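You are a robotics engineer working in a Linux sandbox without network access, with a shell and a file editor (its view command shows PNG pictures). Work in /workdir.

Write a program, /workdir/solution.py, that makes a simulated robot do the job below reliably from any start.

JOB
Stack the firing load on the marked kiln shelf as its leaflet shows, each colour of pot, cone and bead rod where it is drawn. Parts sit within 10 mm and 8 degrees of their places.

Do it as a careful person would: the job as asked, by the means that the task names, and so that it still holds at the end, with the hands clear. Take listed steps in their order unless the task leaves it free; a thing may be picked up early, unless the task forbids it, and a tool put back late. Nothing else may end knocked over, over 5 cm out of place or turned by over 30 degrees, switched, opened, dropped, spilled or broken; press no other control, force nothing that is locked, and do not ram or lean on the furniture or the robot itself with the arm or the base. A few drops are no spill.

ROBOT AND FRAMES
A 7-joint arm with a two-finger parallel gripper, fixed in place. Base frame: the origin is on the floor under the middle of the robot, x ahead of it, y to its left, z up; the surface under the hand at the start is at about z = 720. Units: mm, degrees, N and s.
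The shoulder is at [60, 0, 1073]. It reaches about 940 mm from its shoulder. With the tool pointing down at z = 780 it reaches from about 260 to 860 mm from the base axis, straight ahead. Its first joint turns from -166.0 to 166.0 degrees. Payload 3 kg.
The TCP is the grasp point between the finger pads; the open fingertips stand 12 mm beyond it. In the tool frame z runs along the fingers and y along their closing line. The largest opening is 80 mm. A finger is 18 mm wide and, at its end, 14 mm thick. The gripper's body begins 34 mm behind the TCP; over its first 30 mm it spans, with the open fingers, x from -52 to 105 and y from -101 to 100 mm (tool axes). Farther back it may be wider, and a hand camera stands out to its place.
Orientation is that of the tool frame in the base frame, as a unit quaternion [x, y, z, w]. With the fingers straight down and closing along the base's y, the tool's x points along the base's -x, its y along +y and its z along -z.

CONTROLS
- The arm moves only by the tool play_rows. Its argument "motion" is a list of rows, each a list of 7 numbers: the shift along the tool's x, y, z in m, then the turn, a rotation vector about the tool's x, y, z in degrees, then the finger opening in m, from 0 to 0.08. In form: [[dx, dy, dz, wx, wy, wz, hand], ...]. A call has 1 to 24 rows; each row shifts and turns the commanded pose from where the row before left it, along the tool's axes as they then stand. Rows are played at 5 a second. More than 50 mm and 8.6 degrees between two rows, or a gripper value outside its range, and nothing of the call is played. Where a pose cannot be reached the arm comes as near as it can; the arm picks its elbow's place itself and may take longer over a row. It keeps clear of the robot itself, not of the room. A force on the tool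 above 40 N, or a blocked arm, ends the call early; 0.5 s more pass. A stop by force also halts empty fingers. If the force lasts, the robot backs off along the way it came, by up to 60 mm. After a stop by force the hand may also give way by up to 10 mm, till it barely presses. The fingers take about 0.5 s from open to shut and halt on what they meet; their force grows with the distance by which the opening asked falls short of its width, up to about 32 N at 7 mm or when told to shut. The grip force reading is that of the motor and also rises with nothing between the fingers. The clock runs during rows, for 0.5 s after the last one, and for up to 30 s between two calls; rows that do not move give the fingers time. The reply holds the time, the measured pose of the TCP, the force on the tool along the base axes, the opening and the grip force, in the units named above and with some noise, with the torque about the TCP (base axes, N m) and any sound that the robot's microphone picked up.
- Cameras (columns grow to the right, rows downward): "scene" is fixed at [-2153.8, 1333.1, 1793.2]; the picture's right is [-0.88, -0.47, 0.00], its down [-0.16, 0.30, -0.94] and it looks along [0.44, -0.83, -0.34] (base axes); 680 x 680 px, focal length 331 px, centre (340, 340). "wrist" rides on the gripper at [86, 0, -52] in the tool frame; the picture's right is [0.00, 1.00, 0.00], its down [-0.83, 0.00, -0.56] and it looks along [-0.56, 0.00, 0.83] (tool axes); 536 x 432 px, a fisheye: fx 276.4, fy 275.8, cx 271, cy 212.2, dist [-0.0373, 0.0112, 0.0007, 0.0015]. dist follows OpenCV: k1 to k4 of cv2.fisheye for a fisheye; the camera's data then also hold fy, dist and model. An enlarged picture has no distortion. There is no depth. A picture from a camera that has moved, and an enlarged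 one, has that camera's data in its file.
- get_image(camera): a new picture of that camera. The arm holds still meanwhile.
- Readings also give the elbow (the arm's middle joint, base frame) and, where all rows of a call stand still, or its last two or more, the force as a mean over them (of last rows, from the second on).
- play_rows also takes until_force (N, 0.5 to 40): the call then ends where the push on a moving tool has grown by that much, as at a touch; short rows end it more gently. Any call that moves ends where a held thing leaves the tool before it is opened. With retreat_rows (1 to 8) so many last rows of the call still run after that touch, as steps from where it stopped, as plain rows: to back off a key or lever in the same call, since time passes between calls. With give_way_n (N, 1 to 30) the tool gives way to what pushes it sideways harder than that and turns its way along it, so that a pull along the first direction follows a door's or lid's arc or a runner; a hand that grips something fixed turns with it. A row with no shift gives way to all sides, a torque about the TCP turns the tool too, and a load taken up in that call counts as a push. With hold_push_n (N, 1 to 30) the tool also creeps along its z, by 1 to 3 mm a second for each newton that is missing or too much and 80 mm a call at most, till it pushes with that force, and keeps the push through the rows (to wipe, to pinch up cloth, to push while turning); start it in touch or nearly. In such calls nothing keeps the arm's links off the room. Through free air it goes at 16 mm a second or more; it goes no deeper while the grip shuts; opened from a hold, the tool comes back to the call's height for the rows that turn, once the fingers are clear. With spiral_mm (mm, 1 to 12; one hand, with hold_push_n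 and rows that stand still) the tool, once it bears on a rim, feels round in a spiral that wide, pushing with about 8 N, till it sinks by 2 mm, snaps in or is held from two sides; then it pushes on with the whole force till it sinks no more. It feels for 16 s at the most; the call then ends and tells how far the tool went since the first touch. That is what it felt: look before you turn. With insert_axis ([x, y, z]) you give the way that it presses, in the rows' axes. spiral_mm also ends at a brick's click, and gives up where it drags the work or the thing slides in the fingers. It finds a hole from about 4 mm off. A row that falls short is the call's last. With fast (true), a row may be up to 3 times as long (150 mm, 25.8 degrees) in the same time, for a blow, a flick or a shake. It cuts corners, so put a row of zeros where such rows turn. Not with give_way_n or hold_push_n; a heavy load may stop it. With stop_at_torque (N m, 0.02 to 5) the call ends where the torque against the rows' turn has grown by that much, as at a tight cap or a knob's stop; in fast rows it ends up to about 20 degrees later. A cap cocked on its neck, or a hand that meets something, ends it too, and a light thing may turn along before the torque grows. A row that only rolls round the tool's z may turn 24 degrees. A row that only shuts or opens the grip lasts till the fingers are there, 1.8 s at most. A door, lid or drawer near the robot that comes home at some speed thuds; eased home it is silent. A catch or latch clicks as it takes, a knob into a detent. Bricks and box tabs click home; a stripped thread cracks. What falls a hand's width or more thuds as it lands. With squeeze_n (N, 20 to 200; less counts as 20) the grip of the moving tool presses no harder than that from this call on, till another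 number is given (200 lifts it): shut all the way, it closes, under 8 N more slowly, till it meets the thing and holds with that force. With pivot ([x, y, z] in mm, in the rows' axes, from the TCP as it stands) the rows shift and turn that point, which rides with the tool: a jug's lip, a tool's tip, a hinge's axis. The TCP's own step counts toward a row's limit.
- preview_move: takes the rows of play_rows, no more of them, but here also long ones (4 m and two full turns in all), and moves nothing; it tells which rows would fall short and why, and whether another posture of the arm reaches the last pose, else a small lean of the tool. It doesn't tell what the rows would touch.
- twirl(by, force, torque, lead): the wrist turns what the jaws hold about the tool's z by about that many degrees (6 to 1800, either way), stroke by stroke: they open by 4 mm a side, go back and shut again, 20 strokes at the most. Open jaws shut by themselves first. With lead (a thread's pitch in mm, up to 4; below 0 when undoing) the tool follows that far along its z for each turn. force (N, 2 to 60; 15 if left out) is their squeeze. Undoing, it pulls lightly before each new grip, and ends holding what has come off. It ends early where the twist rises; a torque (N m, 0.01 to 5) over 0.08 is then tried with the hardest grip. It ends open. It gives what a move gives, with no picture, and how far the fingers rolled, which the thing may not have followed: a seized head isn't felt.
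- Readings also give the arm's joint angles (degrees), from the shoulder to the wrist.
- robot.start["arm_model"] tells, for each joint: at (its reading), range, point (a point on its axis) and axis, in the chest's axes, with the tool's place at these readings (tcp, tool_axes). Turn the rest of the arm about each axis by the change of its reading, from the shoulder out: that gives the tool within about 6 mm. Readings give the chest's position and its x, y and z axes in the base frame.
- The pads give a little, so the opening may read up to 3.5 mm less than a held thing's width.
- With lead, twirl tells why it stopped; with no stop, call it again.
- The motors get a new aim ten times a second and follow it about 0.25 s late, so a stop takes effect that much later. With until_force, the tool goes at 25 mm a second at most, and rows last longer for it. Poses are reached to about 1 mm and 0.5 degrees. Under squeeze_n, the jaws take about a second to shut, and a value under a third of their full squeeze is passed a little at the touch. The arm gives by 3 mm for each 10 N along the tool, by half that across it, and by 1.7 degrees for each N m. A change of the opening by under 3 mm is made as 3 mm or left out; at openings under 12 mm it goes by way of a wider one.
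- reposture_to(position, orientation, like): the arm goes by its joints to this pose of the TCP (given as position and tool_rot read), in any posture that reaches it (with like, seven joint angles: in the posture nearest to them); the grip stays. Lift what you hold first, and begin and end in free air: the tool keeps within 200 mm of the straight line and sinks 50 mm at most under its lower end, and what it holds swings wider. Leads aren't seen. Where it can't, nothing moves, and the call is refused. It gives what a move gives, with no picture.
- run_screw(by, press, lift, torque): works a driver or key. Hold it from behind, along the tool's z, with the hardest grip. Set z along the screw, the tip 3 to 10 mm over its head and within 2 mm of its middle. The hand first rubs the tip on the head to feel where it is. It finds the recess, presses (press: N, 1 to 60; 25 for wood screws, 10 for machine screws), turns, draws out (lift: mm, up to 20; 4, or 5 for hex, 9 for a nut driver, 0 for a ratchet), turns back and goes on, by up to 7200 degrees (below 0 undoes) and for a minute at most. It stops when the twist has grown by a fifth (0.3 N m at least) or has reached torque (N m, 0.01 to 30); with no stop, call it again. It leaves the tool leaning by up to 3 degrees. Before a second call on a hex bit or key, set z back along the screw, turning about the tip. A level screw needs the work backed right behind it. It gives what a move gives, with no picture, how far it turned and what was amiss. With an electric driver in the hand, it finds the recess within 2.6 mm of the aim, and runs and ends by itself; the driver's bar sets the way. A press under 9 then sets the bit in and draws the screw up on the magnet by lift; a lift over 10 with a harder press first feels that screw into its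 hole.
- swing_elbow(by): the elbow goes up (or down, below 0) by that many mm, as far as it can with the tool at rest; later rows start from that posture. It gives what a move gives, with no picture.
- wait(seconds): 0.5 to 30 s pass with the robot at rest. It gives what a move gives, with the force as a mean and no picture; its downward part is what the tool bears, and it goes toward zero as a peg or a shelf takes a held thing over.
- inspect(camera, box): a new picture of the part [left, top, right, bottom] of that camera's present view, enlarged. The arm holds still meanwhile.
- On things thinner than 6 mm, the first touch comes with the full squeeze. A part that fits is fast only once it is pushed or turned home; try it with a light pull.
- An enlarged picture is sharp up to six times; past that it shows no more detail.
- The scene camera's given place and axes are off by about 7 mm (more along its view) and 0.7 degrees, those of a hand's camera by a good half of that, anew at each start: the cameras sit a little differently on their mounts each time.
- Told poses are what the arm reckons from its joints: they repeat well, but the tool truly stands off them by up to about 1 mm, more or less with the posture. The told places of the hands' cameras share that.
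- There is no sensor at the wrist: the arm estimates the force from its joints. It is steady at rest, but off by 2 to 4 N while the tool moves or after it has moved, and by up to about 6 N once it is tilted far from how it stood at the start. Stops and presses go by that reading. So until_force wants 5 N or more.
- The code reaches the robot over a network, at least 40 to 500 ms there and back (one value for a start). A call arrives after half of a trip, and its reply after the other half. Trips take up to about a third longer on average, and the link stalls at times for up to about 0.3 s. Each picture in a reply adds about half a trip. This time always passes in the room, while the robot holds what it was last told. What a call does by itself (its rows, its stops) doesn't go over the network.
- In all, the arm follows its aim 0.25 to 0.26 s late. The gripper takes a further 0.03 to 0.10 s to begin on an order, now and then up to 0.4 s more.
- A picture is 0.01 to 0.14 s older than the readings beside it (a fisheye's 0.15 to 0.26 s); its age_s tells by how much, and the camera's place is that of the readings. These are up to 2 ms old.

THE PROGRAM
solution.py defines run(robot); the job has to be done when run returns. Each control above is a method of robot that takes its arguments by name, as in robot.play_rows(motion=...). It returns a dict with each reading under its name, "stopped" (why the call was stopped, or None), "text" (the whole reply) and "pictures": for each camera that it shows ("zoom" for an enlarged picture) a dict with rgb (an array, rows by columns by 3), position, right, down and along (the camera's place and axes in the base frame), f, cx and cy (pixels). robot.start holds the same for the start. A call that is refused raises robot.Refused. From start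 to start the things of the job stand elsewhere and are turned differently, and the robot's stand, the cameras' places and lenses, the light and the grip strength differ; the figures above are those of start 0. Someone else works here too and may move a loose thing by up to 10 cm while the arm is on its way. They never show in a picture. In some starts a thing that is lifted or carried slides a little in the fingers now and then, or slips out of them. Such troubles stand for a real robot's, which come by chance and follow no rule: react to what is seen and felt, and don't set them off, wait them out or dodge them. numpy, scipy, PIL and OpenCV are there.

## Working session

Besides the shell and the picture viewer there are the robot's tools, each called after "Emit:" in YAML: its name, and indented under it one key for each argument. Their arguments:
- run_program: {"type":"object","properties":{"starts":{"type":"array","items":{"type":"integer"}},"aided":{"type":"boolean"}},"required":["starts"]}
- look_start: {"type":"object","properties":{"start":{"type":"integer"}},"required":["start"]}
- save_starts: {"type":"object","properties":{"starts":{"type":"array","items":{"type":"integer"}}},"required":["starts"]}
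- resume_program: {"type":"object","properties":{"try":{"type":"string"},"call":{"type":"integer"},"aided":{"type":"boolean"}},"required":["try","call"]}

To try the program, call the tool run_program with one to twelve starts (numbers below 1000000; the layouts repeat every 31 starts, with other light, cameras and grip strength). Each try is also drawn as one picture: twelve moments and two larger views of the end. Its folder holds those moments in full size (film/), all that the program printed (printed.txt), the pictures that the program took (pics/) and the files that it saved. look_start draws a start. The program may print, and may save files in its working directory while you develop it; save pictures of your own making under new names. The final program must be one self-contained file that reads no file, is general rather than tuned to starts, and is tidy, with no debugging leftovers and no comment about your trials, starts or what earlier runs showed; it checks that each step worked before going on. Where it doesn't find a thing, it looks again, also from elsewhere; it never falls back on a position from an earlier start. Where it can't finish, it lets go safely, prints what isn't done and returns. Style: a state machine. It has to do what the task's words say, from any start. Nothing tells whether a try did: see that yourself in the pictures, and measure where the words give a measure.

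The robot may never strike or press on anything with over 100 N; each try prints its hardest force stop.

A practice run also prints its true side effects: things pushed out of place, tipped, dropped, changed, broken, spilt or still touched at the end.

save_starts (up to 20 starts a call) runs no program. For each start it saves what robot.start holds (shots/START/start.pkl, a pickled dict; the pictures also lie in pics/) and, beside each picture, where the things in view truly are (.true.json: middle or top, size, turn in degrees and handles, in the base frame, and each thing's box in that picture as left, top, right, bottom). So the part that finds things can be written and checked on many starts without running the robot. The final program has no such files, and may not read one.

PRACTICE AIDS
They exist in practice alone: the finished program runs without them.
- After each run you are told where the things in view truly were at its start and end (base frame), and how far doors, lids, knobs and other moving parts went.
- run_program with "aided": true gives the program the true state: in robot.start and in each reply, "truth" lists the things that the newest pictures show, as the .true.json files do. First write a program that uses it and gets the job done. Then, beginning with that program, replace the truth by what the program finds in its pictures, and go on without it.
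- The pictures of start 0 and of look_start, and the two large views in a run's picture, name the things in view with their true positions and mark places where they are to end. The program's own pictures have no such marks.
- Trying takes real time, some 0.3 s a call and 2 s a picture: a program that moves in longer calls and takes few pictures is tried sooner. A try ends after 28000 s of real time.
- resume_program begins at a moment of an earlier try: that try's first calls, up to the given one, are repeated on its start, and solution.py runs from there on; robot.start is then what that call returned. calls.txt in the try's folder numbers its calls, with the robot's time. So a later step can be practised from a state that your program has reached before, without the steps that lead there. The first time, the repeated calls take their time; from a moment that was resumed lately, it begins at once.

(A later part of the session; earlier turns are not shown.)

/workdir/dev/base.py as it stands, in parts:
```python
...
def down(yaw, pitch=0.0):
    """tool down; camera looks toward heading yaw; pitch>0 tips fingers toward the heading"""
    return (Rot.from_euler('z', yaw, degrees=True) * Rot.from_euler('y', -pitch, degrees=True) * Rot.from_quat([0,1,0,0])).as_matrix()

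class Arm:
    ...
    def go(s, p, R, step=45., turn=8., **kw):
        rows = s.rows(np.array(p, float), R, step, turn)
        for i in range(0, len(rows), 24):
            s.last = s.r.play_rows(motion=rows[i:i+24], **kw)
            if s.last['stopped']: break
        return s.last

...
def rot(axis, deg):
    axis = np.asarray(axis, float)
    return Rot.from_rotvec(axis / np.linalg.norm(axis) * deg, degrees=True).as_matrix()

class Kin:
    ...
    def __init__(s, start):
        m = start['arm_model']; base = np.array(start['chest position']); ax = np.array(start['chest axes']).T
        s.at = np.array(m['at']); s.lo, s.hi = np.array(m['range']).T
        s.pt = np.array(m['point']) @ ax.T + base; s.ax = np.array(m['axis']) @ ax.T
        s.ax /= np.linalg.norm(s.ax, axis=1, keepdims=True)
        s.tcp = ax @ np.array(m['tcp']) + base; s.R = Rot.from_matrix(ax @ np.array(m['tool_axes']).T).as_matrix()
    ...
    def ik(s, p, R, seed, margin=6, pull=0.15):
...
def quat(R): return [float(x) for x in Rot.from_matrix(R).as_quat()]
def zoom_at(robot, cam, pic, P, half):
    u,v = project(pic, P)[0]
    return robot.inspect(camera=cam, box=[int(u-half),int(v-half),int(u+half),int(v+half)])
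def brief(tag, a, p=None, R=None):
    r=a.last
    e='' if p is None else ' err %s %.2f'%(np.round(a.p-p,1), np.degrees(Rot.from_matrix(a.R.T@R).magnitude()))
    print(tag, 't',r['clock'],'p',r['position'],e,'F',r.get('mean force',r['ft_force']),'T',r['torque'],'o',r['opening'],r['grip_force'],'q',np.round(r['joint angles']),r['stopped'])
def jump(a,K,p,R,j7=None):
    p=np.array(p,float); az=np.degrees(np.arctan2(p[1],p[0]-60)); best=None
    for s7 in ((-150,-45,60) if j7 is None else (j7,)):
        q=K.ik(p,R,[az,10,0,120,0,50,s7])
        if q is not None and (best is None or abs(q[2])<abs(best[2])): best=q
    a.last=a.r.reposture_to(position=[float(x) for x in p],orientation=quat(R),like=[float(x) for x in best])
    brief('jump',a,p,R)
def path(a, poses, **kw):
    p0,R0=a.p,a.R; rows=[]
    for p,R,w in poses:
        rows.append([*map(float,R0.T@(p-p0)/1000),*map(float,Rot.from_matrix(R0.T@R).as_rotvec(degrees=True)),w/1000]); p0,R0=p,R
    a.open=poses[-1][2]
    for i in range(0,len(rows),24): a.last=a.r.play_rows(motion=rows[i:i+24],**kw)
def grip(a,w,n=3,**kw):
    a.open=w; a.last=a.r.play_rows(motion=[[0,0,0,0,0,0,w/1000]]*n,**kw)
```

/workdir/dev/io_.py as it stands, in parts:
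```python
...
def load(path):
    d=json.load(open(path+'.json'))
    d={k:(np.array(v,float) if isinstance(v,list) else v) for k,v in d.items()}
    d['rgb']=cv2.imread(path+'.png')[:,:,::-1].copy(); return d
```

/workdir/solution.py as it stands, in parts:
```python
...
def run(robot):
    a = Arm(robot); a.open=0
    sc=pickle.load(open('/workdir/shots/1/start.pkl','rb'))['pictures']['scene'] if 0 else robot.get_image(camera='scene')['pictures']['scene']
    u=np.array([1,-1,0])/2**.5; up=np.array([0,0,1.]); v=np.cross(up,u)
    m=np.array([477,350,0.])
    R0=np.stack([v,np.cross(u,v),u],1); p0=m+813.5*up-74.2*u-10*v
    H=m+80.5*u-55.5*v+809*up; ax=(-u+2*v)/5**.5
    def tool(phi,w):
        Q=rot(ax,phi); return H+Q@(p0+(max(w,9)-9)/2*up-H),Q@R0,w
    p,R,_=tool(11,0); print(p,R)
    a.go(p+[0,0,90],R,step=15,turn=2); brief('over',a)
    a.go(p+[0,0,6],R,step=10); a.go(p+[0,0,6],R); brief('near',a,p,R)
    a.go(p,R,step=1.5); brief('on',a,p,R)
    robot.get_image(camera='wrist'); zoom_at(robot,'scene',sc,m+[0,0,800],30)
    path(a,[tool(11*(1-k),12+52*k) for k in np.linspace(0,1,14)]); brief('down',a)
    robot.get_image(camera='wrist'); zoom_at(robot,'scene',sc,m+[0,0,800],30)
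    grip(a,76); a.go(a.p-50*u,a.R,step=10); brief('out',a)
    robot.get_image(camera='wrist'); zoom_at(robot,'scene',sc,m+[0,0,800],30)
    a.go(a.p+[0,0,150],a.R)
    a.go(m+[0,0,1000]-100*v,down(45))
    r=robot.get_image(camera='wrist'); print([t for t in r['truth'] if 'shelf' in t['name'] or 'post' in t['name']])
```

View /workdir/dev/v.png

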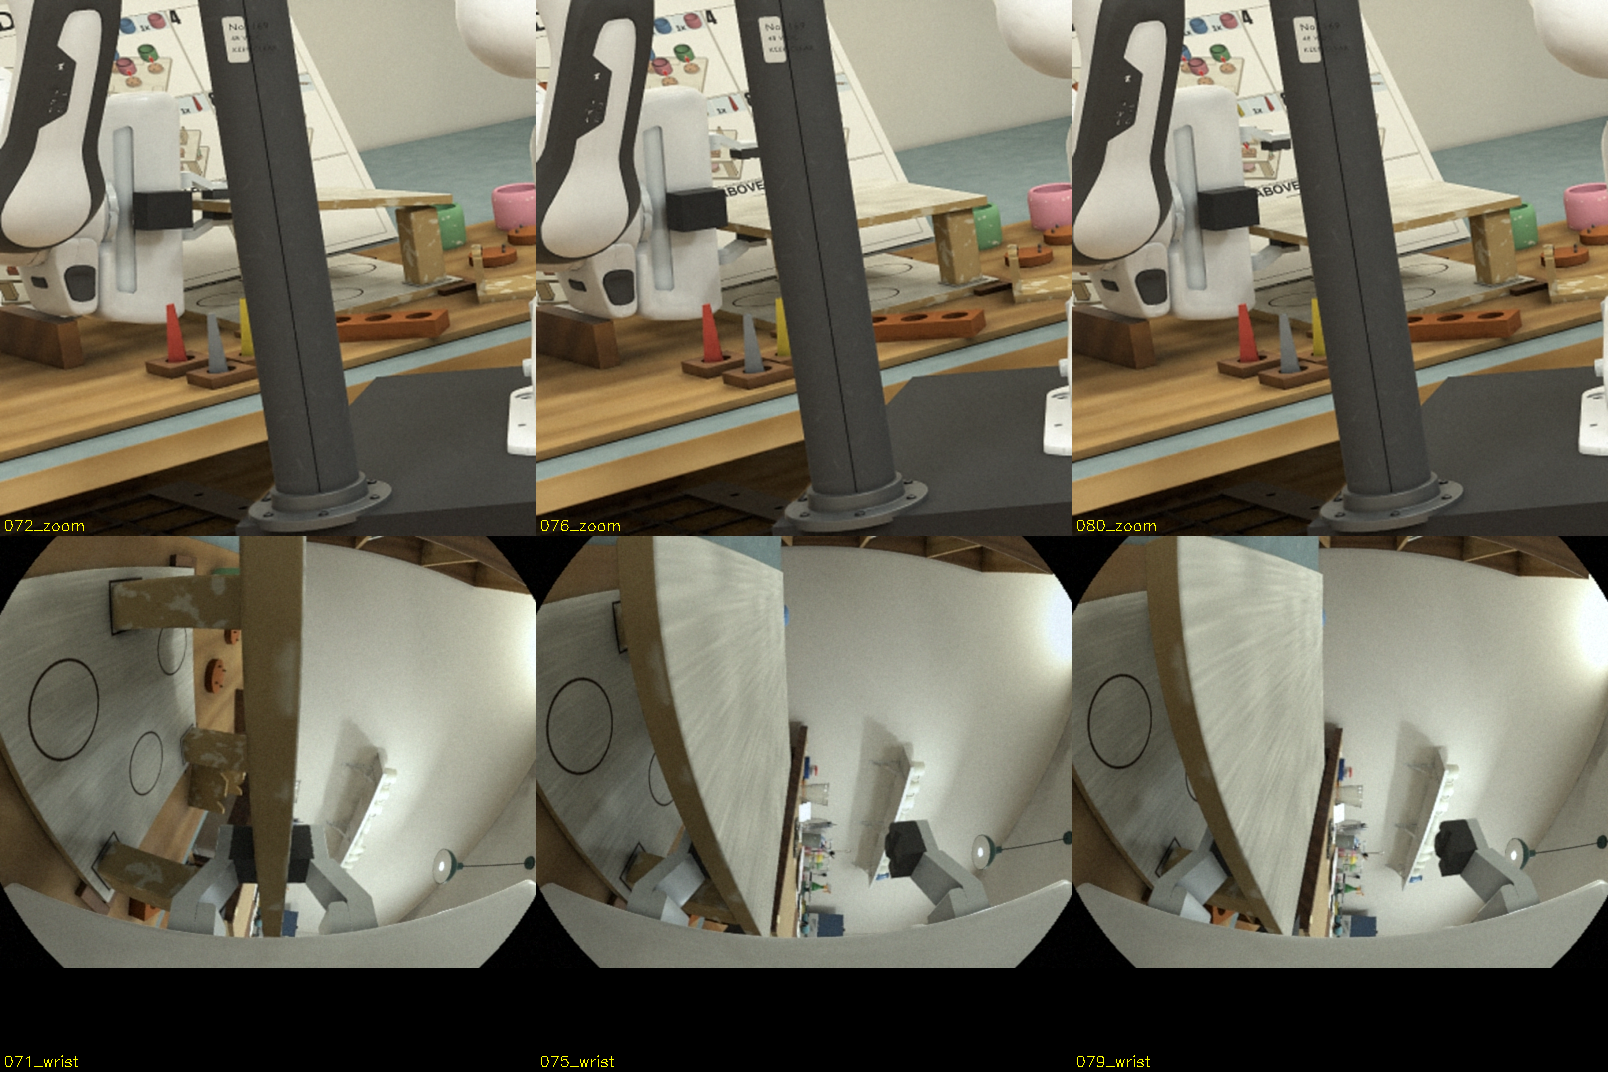

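```bash
cd /workdir
sed -n 28,38p runs/006_start1/calls.txt
cat dev/base.py > solution.py; cat >> solution.py <<'E'

def run(robot):
    a = Arm(robot); a.open=80
    K=Kin(robot.start)
    sc=robot.get_image(camera='scene')['pictures']['scene']
    u=np.array([1,-1,0])/2**.5; up=np.array([0,0,1.]); v=np.cross(up,u)
    m=np.array([477,350,0.]); c=np.array([307.3,541,0.])
    def tr(tag,base):
        r=robot.get_image(camera='wrist')
        for t in r['truth']:
            if 'plain' in t['name']:
                d=np.array(t['centre'])-base; print(tag,'u',round(d@u,1),'v',round(d@v,1),'z',d[2],t['yaw'],t['tilt'], 'inhand',np.round(a.R.T@(np.array(t['centre'])-a.p),1)); return np.array(t['centre'])
    def T(th):
        z=u*np.cos(np.radians(th))-up*np.sin(np.radians(th)); x=-v
        return np.stack([x,np.cross(z,x),z],1)
    def tool(phi,th,w,drop=0):
        f=np.radians(phi); R=T(th); n=-R[:,1]
        contact=c+46.5*u-10*v+770*up+(136.5-17)*(-np.cos(f)*u+np.sin(f)*up)
        return contact+w/2*n+5.5*R[:,2]-drop*up,R,w
    p,R,_=tool(0,30,80,4)
    jump(a,K,p-45*u+[0,0,150],R)
    a.go(p-45*u,R,step=20); brief('pre',a,p-45*u,R)
    a.go(p,R,step=10); brief('in',a,p,R); tr('in',c)
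    path(a,[tool(f,30-f,80) for f in np.arange(0,10.1,1)]); brief('lifted',a); tr('lifted',c)
    path(a,[tool(f,20,80-(f-10)*6.8) for f in np.arange(10.5,20.1,.5)]); brief('closed',a); tr('closed',c)
    grip(a,0); brief('shut',a); tr('shut',c)
    a.go(a.p+[0,0,110],T(20),step=10); grip(a,0,5); brief('up',a)
    cc=tr('up',c); off=a.R.T@(cc-a.p)
    H=m+80.5*u-55.5*v+809*up; ax=(-u+2*v)/5**.5
    con=m+809*up-(off[2]+5.5)*u+off[0]*v
    phi0=17
    def tool(k,w,drop=0):
        Q=rot(ax,phi0*(1-k)); R=Q@T((25)*k)
        return H+Q@(con-H)-max(w,9)/2*R[:,1]+5.5*R[:,2]-drop*up,R,w
    p,R,_=tool(0,0)
    a.go(p+[0,0,90],R,step=15,turn=2); brief('over',a)
    a.go(p+[0,0,6],R,step=10); a.go(p+[0,0,6],R); brief('near',a,p,R)
    a.go(p,R,step=1.5); brief('on',a,p,R); tr('on',m)
    path(a,[tool(k,12+60*k) for k in np.linspace(0,1,18)]); brief('down',a); tr('down',m)
    zoom_at(robot,'scene',sc,m+[0,0,800],30)
    path(a,[tool(1,72,4)]); a.go(a.p-45*u,a.R,step=10); brief('out',a); tr('out',m)
    zoom_at(robot,'scene',sc,m+[0,0,800],30)
    if a.last['stopped']: return
    a.go(a.p+[0,0,150],a.R)
    a.go(m+[0,0,1000]-100*v,down(45))
    r=robot.get_image(camera='wrist'); print([(t['centre'],t['yaw'],t['tilt']) for t in r['truth'] if 'shelf' in t['name'] or 'post' in t['name']])
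E
sed -i 's/K=Kin(robot.start)$/K=Kin(robot.start if "arm_model" in robot.start else AM)/' solution.py
python3 - <<'E'
import pickle
d=pickle.load(open('/workdir/shots/1/start.pkl','rb'))
open('/workdir/solution.py','a').write('\nAM='+repr({k:d[k] for k in ('arm_model','chest position','chest axes')})+'\n')
E
```

```text
28 44.3 s play_rows
29 45.7 s reposture_to
30 47.3 s play_rows
31 48.9 s play_rows
32 50.2 s play_rows
33 51.4 s play_rows
34 55.4 s reposture_to
35 57.6 s play_rows
36 59.2 s play_rows
37 59.3 s get_image
38 59.4 s inspect
```

Emit:
resume_program:
  try: "runs/006_start1"
  call: 33
  aided: true

```text
start 1: the program ran to its end; ended at 93 s after 29 calls; force stops 0; side effects: none; picture: runs/008_start1/film.png
truly, at the start (base frame, mm): kiln stilt middle [565.0, 219.0, 737.0], turned -32.0 degrees; little pink pot middle [704.0, 223.0, 749.0], turned -45.0 degrees; little green pot middle [643.0, 283.0, 749.0], turned -45.0 degrees; tall kiln post middle [62.0, 498.0, 765.0], turned -158.0 degrees; tall kiln post middle [148.0, 523.0, 765.0], turned -49.0 degrees; tall kiln post middle [213.0, 439.0, 765.0], turned -86.0 degrees; plain kiln shelf middle [307.0, 541.0, 774.0], turned -45.0 degrees; cone holder middle [334.0, 257.0, 738.0], turned -93.0 degrees; red witness cone middle [267.0, 387.0, 759.0], turned -45.0 degrees; yellow witness cone middle [270.0, 334.0, 759.0], turned -45.0 degrees; grey witness cone middle [225.0, 345.0, 759.0], turned -45.0 degrees; bead rack middle [455.0, 154.0, 751.0], turned -76.0 degrees; orange bead rod middle [622.0, 50.0, 750.0], turned -45.0 degrees; purple bead rod middle [587.0, 14.0, 750.0], turned -45.0 degrees; kiln board middle [445.0, 318.0, 745.0], turned -45.0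 degrees; marked kiln shelf middle [477.0, 350.0, 734.0], turned -45.0 degrees
truly, at the end (base frame, mm): kiln stilt middle [565.0, 219.0, 737.0], turned -32.0 degrees; little pink pot middle [704.0, 223.0, 749.0], turned -45.0 degrees; kiln stilt middle [642.0, 202.0, 737.0], turned 46.0 degrees; little blue pot middle [785.0, 78.0, 746.0], turned 148.0 degrees; kiln stilt middle [747.0, 165.0, 737.0], turned -164.0 degrees; little green pot middle [643.0, 283.0, 749.0], turned -45.0 degrees; tall kiln post middle [525.0, 399.0, 774.0], turned 135.0 degrees; tall kiln post middle [478.0, 254.0, 774.0], turned -44.0 degrees; tall kiln post middle [379.0, 349.0, 774.0], turned -135.0 degrees; plain kiln shelf middle [480.0, 349.0, 813.0], turned -45.0 degrees; cone holder middle [334.0, 257.0, 738.0], turned -93.0 degrees; red witness cone middle [267.0, 387.0, 759.0], turned -45.0 degrees; yellow witness cone middle [270.0, 334.0, 759.0], turned -45.0 degrees; grey witness cone middle [225.0, 345.0, 759.0], turned -45.0 degrees; bead rack middle [455.0, 154.0, 751.0], turned -76.0 degrees; orange bead rod middle [622.0, 50.0, 750.0], turned -45.0 degrees
jump t 54.4 p [233.8, 600.4, 948.6]  err [-0.5  0.5  0.7] 0.22 F [0.0, -1.7, -2.0] T [0.03, -0.04, 0.0] o 45.0 0.1 q [ 88.  47.   0.  72. -41. 105.  48.] None
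pre t 56.6 p [234.9, 599.7, 797.3]  err [ 0.6 -0.2 -0.6] 0.22 F [1.8, -0.7, -1.2] T [0.05, -0.02, -0.14] o 80.1 0.1 q [ 87.  63.  -0.  67. -41.  97.  55.] None
in t 58.2 p [266.2, 567.5, 797.3]  err [ 0.1 -0.5 -0.6] 0.22 F [0.3, -1.3, -1.6] T [0.06, 0.27, -0.21] o 80.1 0.0 q [ 84.  57.  -1.  79. -42.  91.  56.] None
in u -0.2 v -0.2 z 774.0 -45.0 0 inhand [-10.2  -3.4  52.9]
lifted t 61.1 p [263.1, 570.8, 826.4]  F [0.4, -4.7, -3.9] T [0.22, -0.23, -0.09] o 80.1 0.0 q [ 88.  60.  -3.  72. -45. 102.  54.] None
lifted u 1.9 v 0.5 z 783.0 -45.0 10 inhand [-10.2  22.1  65.9]
closed t 67.0 p [259.0, 575.6, 814.5]  F [1.0, -1.9, -4.2] T [-0.01, -0.16, -0.02] o 12.0 1.4 q [ 88.  63.  -3.  69. -44. 103.  53.] None
closed u 9.0 v 0.5 z 789.0 -45.0 20 inhand [-10.6   0.5  72.2]
shut t 68.5 p [259.0, 575.6, 813.8]  F [0.76, -2.1, -2.88] T [0.06, -0.22, -0.1] o 9.0 30.1 q [ 88.  63.  -3.  69. -44. 103.  54.] None
shut u 9.7 v 1.2 z 789.0 -45.0 20 inhand [-11.1  -0.2  72.6]
up t 73.1 p [259.1, 576.0, 924.1]  F [0.12, -3.09, -8.5] T [0.31, 0.23, -0.16] o 9.0 30.0 q [ 89.  51.  -4.  74. -46. 108.  49.] None
up u 9.7 v 1.2 z 899.0 -45.0 20 inhand [-10.7   0.3  72.9]
over t 77.2 p [425.0, 392.2, 937.0]  F [-0.6, -4.9, -6.3] T [0.28, 0.35, 0.27] o 9.0 30.3 q [ 76.  29. -10. 113. -59.  89.  46.] None
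near t 80.4 p [424.0, 392.0, 853.0]  err [0.1 0.  5.4] 0.46 F [0.4, -4.6, -6.3] T [0.56, 0.37, 0.32] o 9.0 30.4 q [ 75.  40.  -9. 110. -58.  85.  51.] None
on t 81.8 p [424.5, 391.8, 848.1]  err [ 0.6 -0.2  0.5] 0.26 F [0.5, -4.2, -5.7] T [0.5, 0.23, 0.14] o 9.0 29.9 q [ 75.  40.  -9. 109. -58.  84.  52.] None
on u 2.8 v 1.4 z 827.0 -46.0 17 inhand [-10.7   1.   72.4]
down t 86.1 p [428.2, 383.2, 839.4]  F [-0.1, -3.4, -2.9] T [0.11, -0.05, 0.09] o 72.3 0.2 q [ 72.  35.  -9. 115. -58.  74.  59.] None
down u 2.8 v 1.4 z 813.0 -45.0 0 inhand [-12.2  -2.   66.3]
out t 88.8 p [395.9, 415.3, 835.4]  F [0.2, -3.1, -1.4] T [0.32, -0.18, -0.02] o 72.3 0.2 q [ 74.  38.  -6. 111. -55.  78.  59.] None
out u 2.8 v 1.4 z 813.0 -45.0 0 inhand [-12.5 -24.8 105.8]
[([525.0, 399.0, 774.0], 135.0, 0), ([478.0, 254.0, 774.0], -44.0, 0), ([379.0, 349.0, 774.0], -135.0, 0), ([480.0, 349.0, 813.0], -45.0, 0)]
```

```bash
cd /workdir; cp solution.py dev/plate_test.py
cat >> dev/base.py <<'E'
EYE=np.array([86.,0,-52])
def view_pose(target, heading, lean, dist, aim=28):
    R=down(heading, lean-aim); d=down(heading,lean)[:,2]
    return np.asarray(target,float)-dist*d-R@EYE, R
def solve(K,p,R,q0):
    az=np.degrees(np.arctan2(p[1],p[0]-60)); best=None
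    for s7 in (-150,-45,60):
        q=K.ik(p,R,[az,10,0,120,0,50,s7])
        if q is not None and abs(q[2])<50 and (best is None or np.abs(q-q0).max()<np.abs(best-q0).max()): best=q
    return best
E
cat dev/base.py > solution.py; cat >> solution.py <<'E'

def run(robot):
    a = Arm(robot); K=Kin(robot.start); log=[]; seen=[]
    def note(r):
        for t in r.get('truth',[]):
            if not any(s['name']==t['name'] and np.linalg.norm(np.array(s['centre'])-t['centre'])<10 for s in seen): seen.append(t)
    def visit(p,R):
        q=solve(K,p,R,np.array(a.last['joint angles']))
        if q is None: return False
        try: a.last=robot.reposture_to(position=[float(x) for x in p],orientation=quat(R),like=[float(x) for x in q])
        except robot.Refused as e: print('refused',e); return False
        a.last=robot.wait(seconds=0.5); return True
    def snap(tag,target=None,radius=0):
        if target is None: r=robot.get_image(camera='wrist'); pic=r['pictures']['wrist']
        else:
            w=dict(robot.start['pictures']['wrist']); R0=Rot.from_quat(robot.start['tool_rot']).as_matrix(); D=a.R@R0.T
            w['position']=a.p+a.R@EYE
            for k in ('right','down','along'): w[k]=D@w[k]
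            r=zoom_at(robot,'wrist',w,target,min(200,max(46,276*radius/np.linalg.norm(target-w['position'])))); pic=r['pictures']['zoom']
        note(r); log.append(dict(tag=tag,pic=pic,p=a.p,R=a.R,opening=a.last['opening'],target=target))
    note(robot.start)
    az=np.degrees(np.arctan2(a.p[1],a.p[0]))
    a.go([a.p[0],a.p[1],1100],a.R)
    for h in (-15,30):
        print(visit(*view_pose([600*np.cos(np.radians(h)),600*np.sin(np.radians(h)),720],h,12,500,19))); snap('over')
    t=[t for t in seen if t['name']=='plain kiln shelf'][0]
    yaw=t['yaw']; u=rot([0,0,1],yaw)[:,0]; v=rot([0,0,1],yaw)[:,1]; m=np.array([*t['centre'][:2],739])+255*u-15*v; H=yaw+90
    for dh,lean,dist,aim in ((0,0,300,30),(0,40,300,40),(75,25,280,30),(-75,25,280,20),(160,10,260,30),(20,15,190,35)):
        if visit(*view_pose(m,H+dh,lean,dist,aim)): snap('cal',m,135)
        else: print('no cal',dh)
    L=m+240*v+[0,0,115]
    for dh in (0,15):
        if visit(*view_pose(L,H+dh,55,430,38)): snap('leafwide'); snap('leaf',L,290)
    for i,uu in enumerate((-380,-230,-80,80,230,380)):
        T=m+uu*u-25*v-[0,0,9]; ok=False
        for lean in ((14,20,26) if i%2==0 else (-8,0,8,16,24)):
            hd=H if lean<15 else np.degrees(np.arctan2(T[1],T[0]))
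            if visit(*view_pose(T,hd,lean,380,19)): snap('survey'); ok=True; break
        print(uu,lean,ok)
    for t in list(seen):
        if any(k in t['name'] for k in ('board','marked','leaflet')): continue
        c=np.array(t['centre']); hz=np.degrees(np.arctan2(c[1],c[0]))
        for dh in (-45,45):
            for lean in (25,35,45):
                if visit(*view_pose(c,hz+dh,lean,250 if 'shelf' not in t['name'] else 330)): snap(t['name'],c,np.linalg.norm(t['size'])/2+22); break
            else: print('no view',t['name'],dh)
    pickle.dump(dict(log=log,truth=seen,start=robot.start,m=m,yaw=yaw),open('data.pkl','wb'))
E
```

```text
(no output)
```

Emit:
run_program:
  starts: [0,5]
  aided: true

```text
start 0: the program ran to its end; ended at 224 s after 153 calls; force stops 0; side effects: none; picture: runs/009_start0/film.png
truly, at the start (base frame, mm): kiln stilt middle [378.0, -269.0, 737.0], turned -107.0 degrees; little pink pot middle [753.0, -469.0, 739.0], turned 3.0 degrees; kiln stilt middle [533.0, -399.0, 737.0], turned 14.0 degrees; little blue pot middle [629.0, -425.0, 749.0], turned 49.0 degrees; kiln stilt middle [615.0, -546.0, 735.0], turned -78.0 degrees; little green pot middle [672.0, -289.0, 749.0], turned -16.0 degrees; tall kiln post middle [473.0, 314.0, 755.0], turned -19.0 degrees; tall kiln post middle [564.0, 317.0, 732.0], turned -13.0 degrees; tall kiln post middle [401.0, -45.0, 765.0], turned 116.0 degrees; plain kiln shelf middle [600.0, 115.0, 774.0], turned -90.0 degrees; cone holder middle [420.0, -160.0, 738.0], turned -90.0 degrees; red witness cone middle [463.0, 35.0, 759.0], turned -90.0 degrees; yellow witness cone middle [428.0, -5.0, 759.0], turned -90.0 degrees; grey witness cone middle [403.0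, 35.0, 759.0], turned -90.0 degrees; bead rack middle [494.0, -307.0, 751.0], turned -16.0 degrees; orange bead rod middle [475.0, -455.0, 750.0], turned -90.0 degrees
truly, at the end (base frame, mm): kiln stilt middle [378.0, -269.0, 737.0], turned -107.0 degrees; little pink pot middle [753.0, -469.0, 739.0], turned 3.0 degrees; kiln stilt middle [533.0, -399.0, 737.0], turned 14.0 degrees; little blue pot middle [629.0, -425.0, 749.0], turned 49.0 degrees; kiln stilt middle [615.0, -546.0, 735.0], turned -78.0 degrees; little green pot middle [672.0, -289.0, 749.0], turned -16.0 degrees; tall kiln post middle [473.0, 314.0, 755.0], turned -19.0 degrees; tall kiln post middle [564.0, 317.0, 732.0], turned -13.0 degrees; tall kiln post middle [401.0, -45.0, 765.0], turned 116.0 degrees; plain kiln shelf middle [600.0, 115.0, 774.0], turned -90.0 degrees; cone holder middle [420.0, -160.0, 738.0], turned -90.0 degrees; red witness cone middle [463.0, 35.0, 759.0], turned -90.0 degrees; yellow witness cone middle [428.0, -5.0, 759.0], turned -90.0 degrees; bead rack middle [494.0, -307.0, 751.0], turned -16.0 degrees; orange bead rod middle [475.0, -455.0, 750.0], turned -90.0 degrees; purple bead rod middle [425.0, -455.0, 750.0], turned -90.0 degrees
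True
True
-380 14 True
-230 -8 True
-80 14 True
80 -8 True
230 14 True
380 8 True

start 5: the program ran to its end; ended at 202 s after 141 calls; force stops 0; side effects: none; picture: runs/009_start5/film.png
truly, at the start (base frame, mm): kiln stilt middle [570.0, -58.0, 733.0], turned -67.0 degrees; little pink pot middle [876.0, 175.0, 739.0], turned -107.0 degrees; kiln stilt middle [702.0, 142.0, 737.0], turned 138.0 degrees; little blue pot middle [765.0, 14.0, 749.0], turned 167.0 degrees; kiln stilt middle [847.0, 78.0, 736.0], turned 141.0 degrees; little green pot middle [641.0, 252.0, 749.0], turned 102.0 degrees; tall kiln post middle [168.0, 409.0, 765.0], turned -134.0 degrees; tall kiln post middle [134.0, 535.0, 755.0], turned 42.0 degrees; tall kiln post middle [174.0, 335.0, 755.0], turned -45.0 degrees; plain kiln shelf middle [343.0, 506.0, 774.0], turned -45.0 degrees; cone holder middle [321.0, 200.0, 736.0], turned -29.0 degrees; red witness cone middle [302.0, 352.0, 759.0], turned -45.0 degrees; yellow witness cone middle [306.0, 299.0, 759.0], turned -45.0 degrees; grey witness cone middle [260.0, 309.0, 759.0], turned -45.0 degrees; bead rack middle [552.0, 111.0, 751.0], turned 139.0 degrees; orange bead rod middle [658.0, 14.0, 750.0], turned -45.0 degrees
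truly, at the end (base frame, mm): kiln stilt middle [570.0, -58.0, 733.0], turned -67.0 degrees; little pink pot middle [876.0, 175.0, 739.0], turned -107.0 degrees; kiln stilt middle [702.0, 142.0, 737.0], turned 138.0 degrees; little blue pot middle [765.0, 14.0, 749.0], turned 167.0 degrees; kiln stilt middle [847.0, 78.0, 736.0], turned 141.0 degrees; little green pot middle [641.0, 252.0, 749.0], turned 102.0 degrees; tall kiln post middle [168.0, 409.0, 765.0], turned -134.0 degrees; tall kiln post middle [134.0, 535.0, 755.0], turned 42.0 degrees; tall kiln post middle [174.0, 335.0, 755.0], turned -45.0 degrees; plain kiln shelf middle [343.0, 506.0, 774.0], turned -45.0 degrees; cone holder middle [321.0, 200.0, 736.0], turned -29.0 degrees; red witness cone middle [302.0, 352.0, 759.0], turned -45.0 degrees; yellow witness cone middle [306.0, 299.0, 759.0], turned -45.0 degrees; grey witness cone middle [260.0, 309.0, 759.0], turned -45.0 degrees; bead rack middle [552.0, 111.0, 751.0], turned 139.0 degrees; orange bead rod middle [658.0, 14.0, 750.0], turned -45.0 degrees
True
True
-380 14 True
-230 -8 True
-80 14 True
80 -8 True
230 14 True
380 8 True
no view cone holder -45
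no view cone holder 45
```

```bash
cd /workdir; ls runs; ls -la runs/*/data.pkl
```

```text
002_start1
003_start0
004_start0
005_start0
006_start1
007_start1
008_start1
009_start0
009_start5
-rw-r--r-- 1 agent agent 45263817 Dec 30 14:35 runs/009_start0/data.pkl
-rw-r--r-- 1 agent agent 41813790 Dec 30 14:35 runs/009_start5/data.pkl
```

```bash
cd /workdir; cat > dev/show.py <<'E'
import sys,pickle,cv2,numpy as np
def sheet(ims,out,cols=4,size=400,labels=None):
    o=[]
    for i,im in enumerate(ims):
        s=size/max(im.shape[:2]); im=cv2.resize(np.ascontiguousarray(im),None,fx=s,fy=s,interpolation=cv2.INTER_AREA if s<1 else cv2.INTER_CUBIC)
        if im.ndim==2: im=np.dstack([im]*3)
        b=np.zeros((size,size,3),np.uint8); b[:im.shape[0],:im.shape[1]]=im[:size,:size,::-1]
        if labels: cv2.putText(b,str(labels[i]),(3,14),0,0.5,(0,255,255),1)
        o.append(b)
    while len(o)%cols: o.append(o[0]*0)
    cv2.imwrite(out,np.vstack([np.hstack(o[i:i+cols]) for i in range(0,len(o),cols)]))
if __name__=='__main__':
    d=pickle.load(open(sys.argv[1]+'/data.pkl','rb')); L=d['log'][int(sys.argv[2]):int(sys.argv[3])]
    sheet([l['pic']['rgb'][::-1,::-1] for l in L],'dev/v.png',5,320,[l['tag'] for l in L])
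E
python3 dev/show.py runs/009_start5 0 25
```

```text
(no output)
```

View /workdir/dev/v.png

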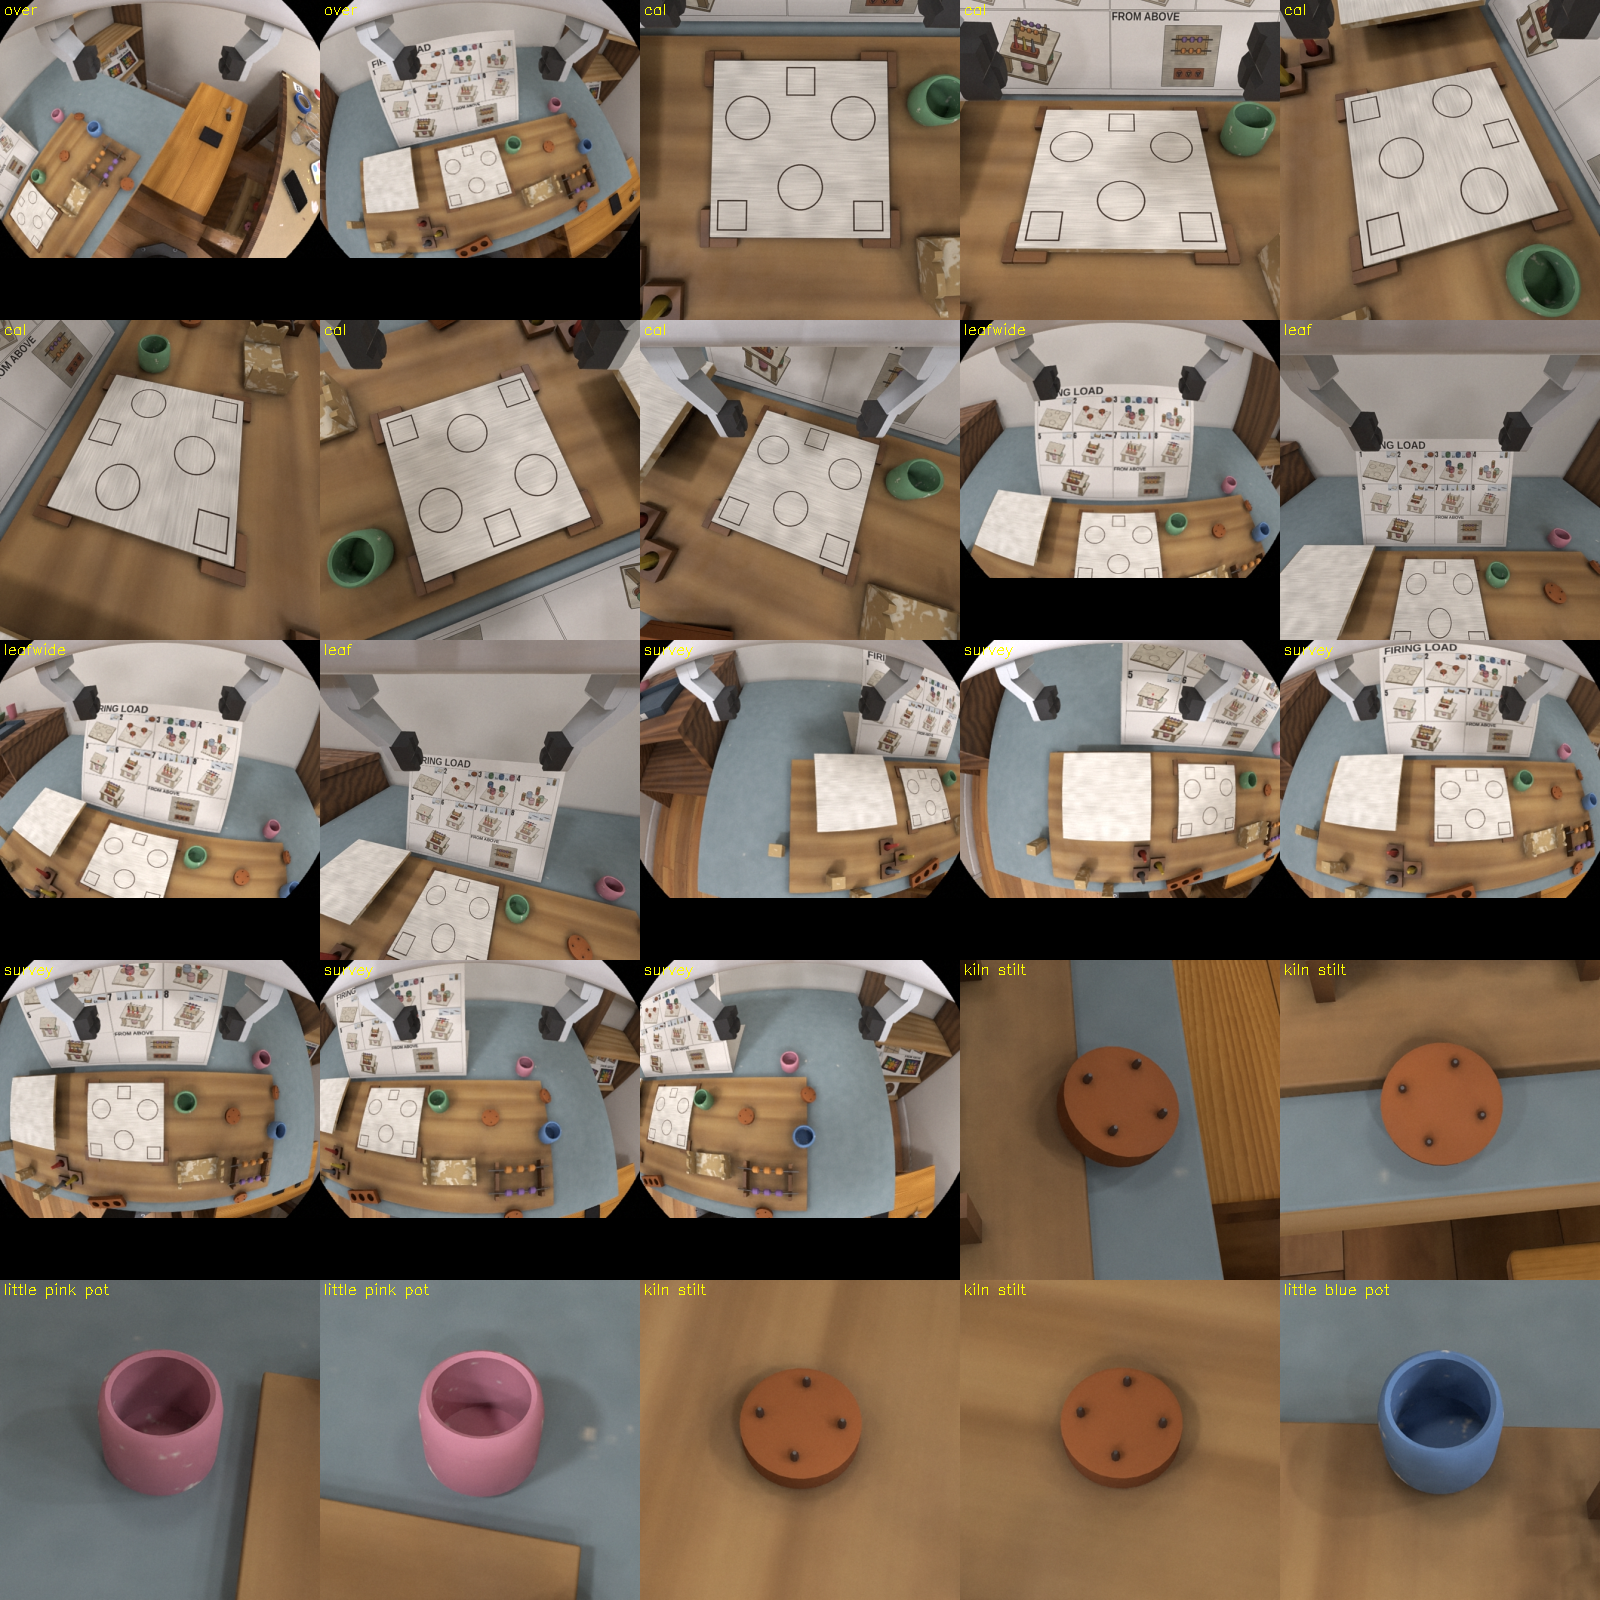

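```bash
cd /workdir; python3 - <<'E'
s=open('solution.py').read()
s=s.replace("view_pose(T,hd,lean,380,19)","view_pose(T,hd,lean,380,26)").replace("for lean in (25,35,45):","for lean in (25,35,45,10,-10,-25):").replace("print(uu,lean,ok)","ok or print(uu,lean,ok)").replace("print(visit(*view_pose([600*np.cos(np.radians(h)),600*np.sin(np.radians(h)),720],h,12,500,19)))","visit(*view_pose([600*np.cos(np.radians(h)),600*np.sin(np.radians(h)),720],h,12,500,24))")
s=s.replace("view_pose(L,H+dh,55,430,38)","view_pose(L,H+dh,55,400,26)").replace("snap('leaf',L,290)","snap('leaf',L,215)")
open('solution.py','w').write(s); open('dev/collect.py','w').write(s)
E
```

```text
(no output)
```

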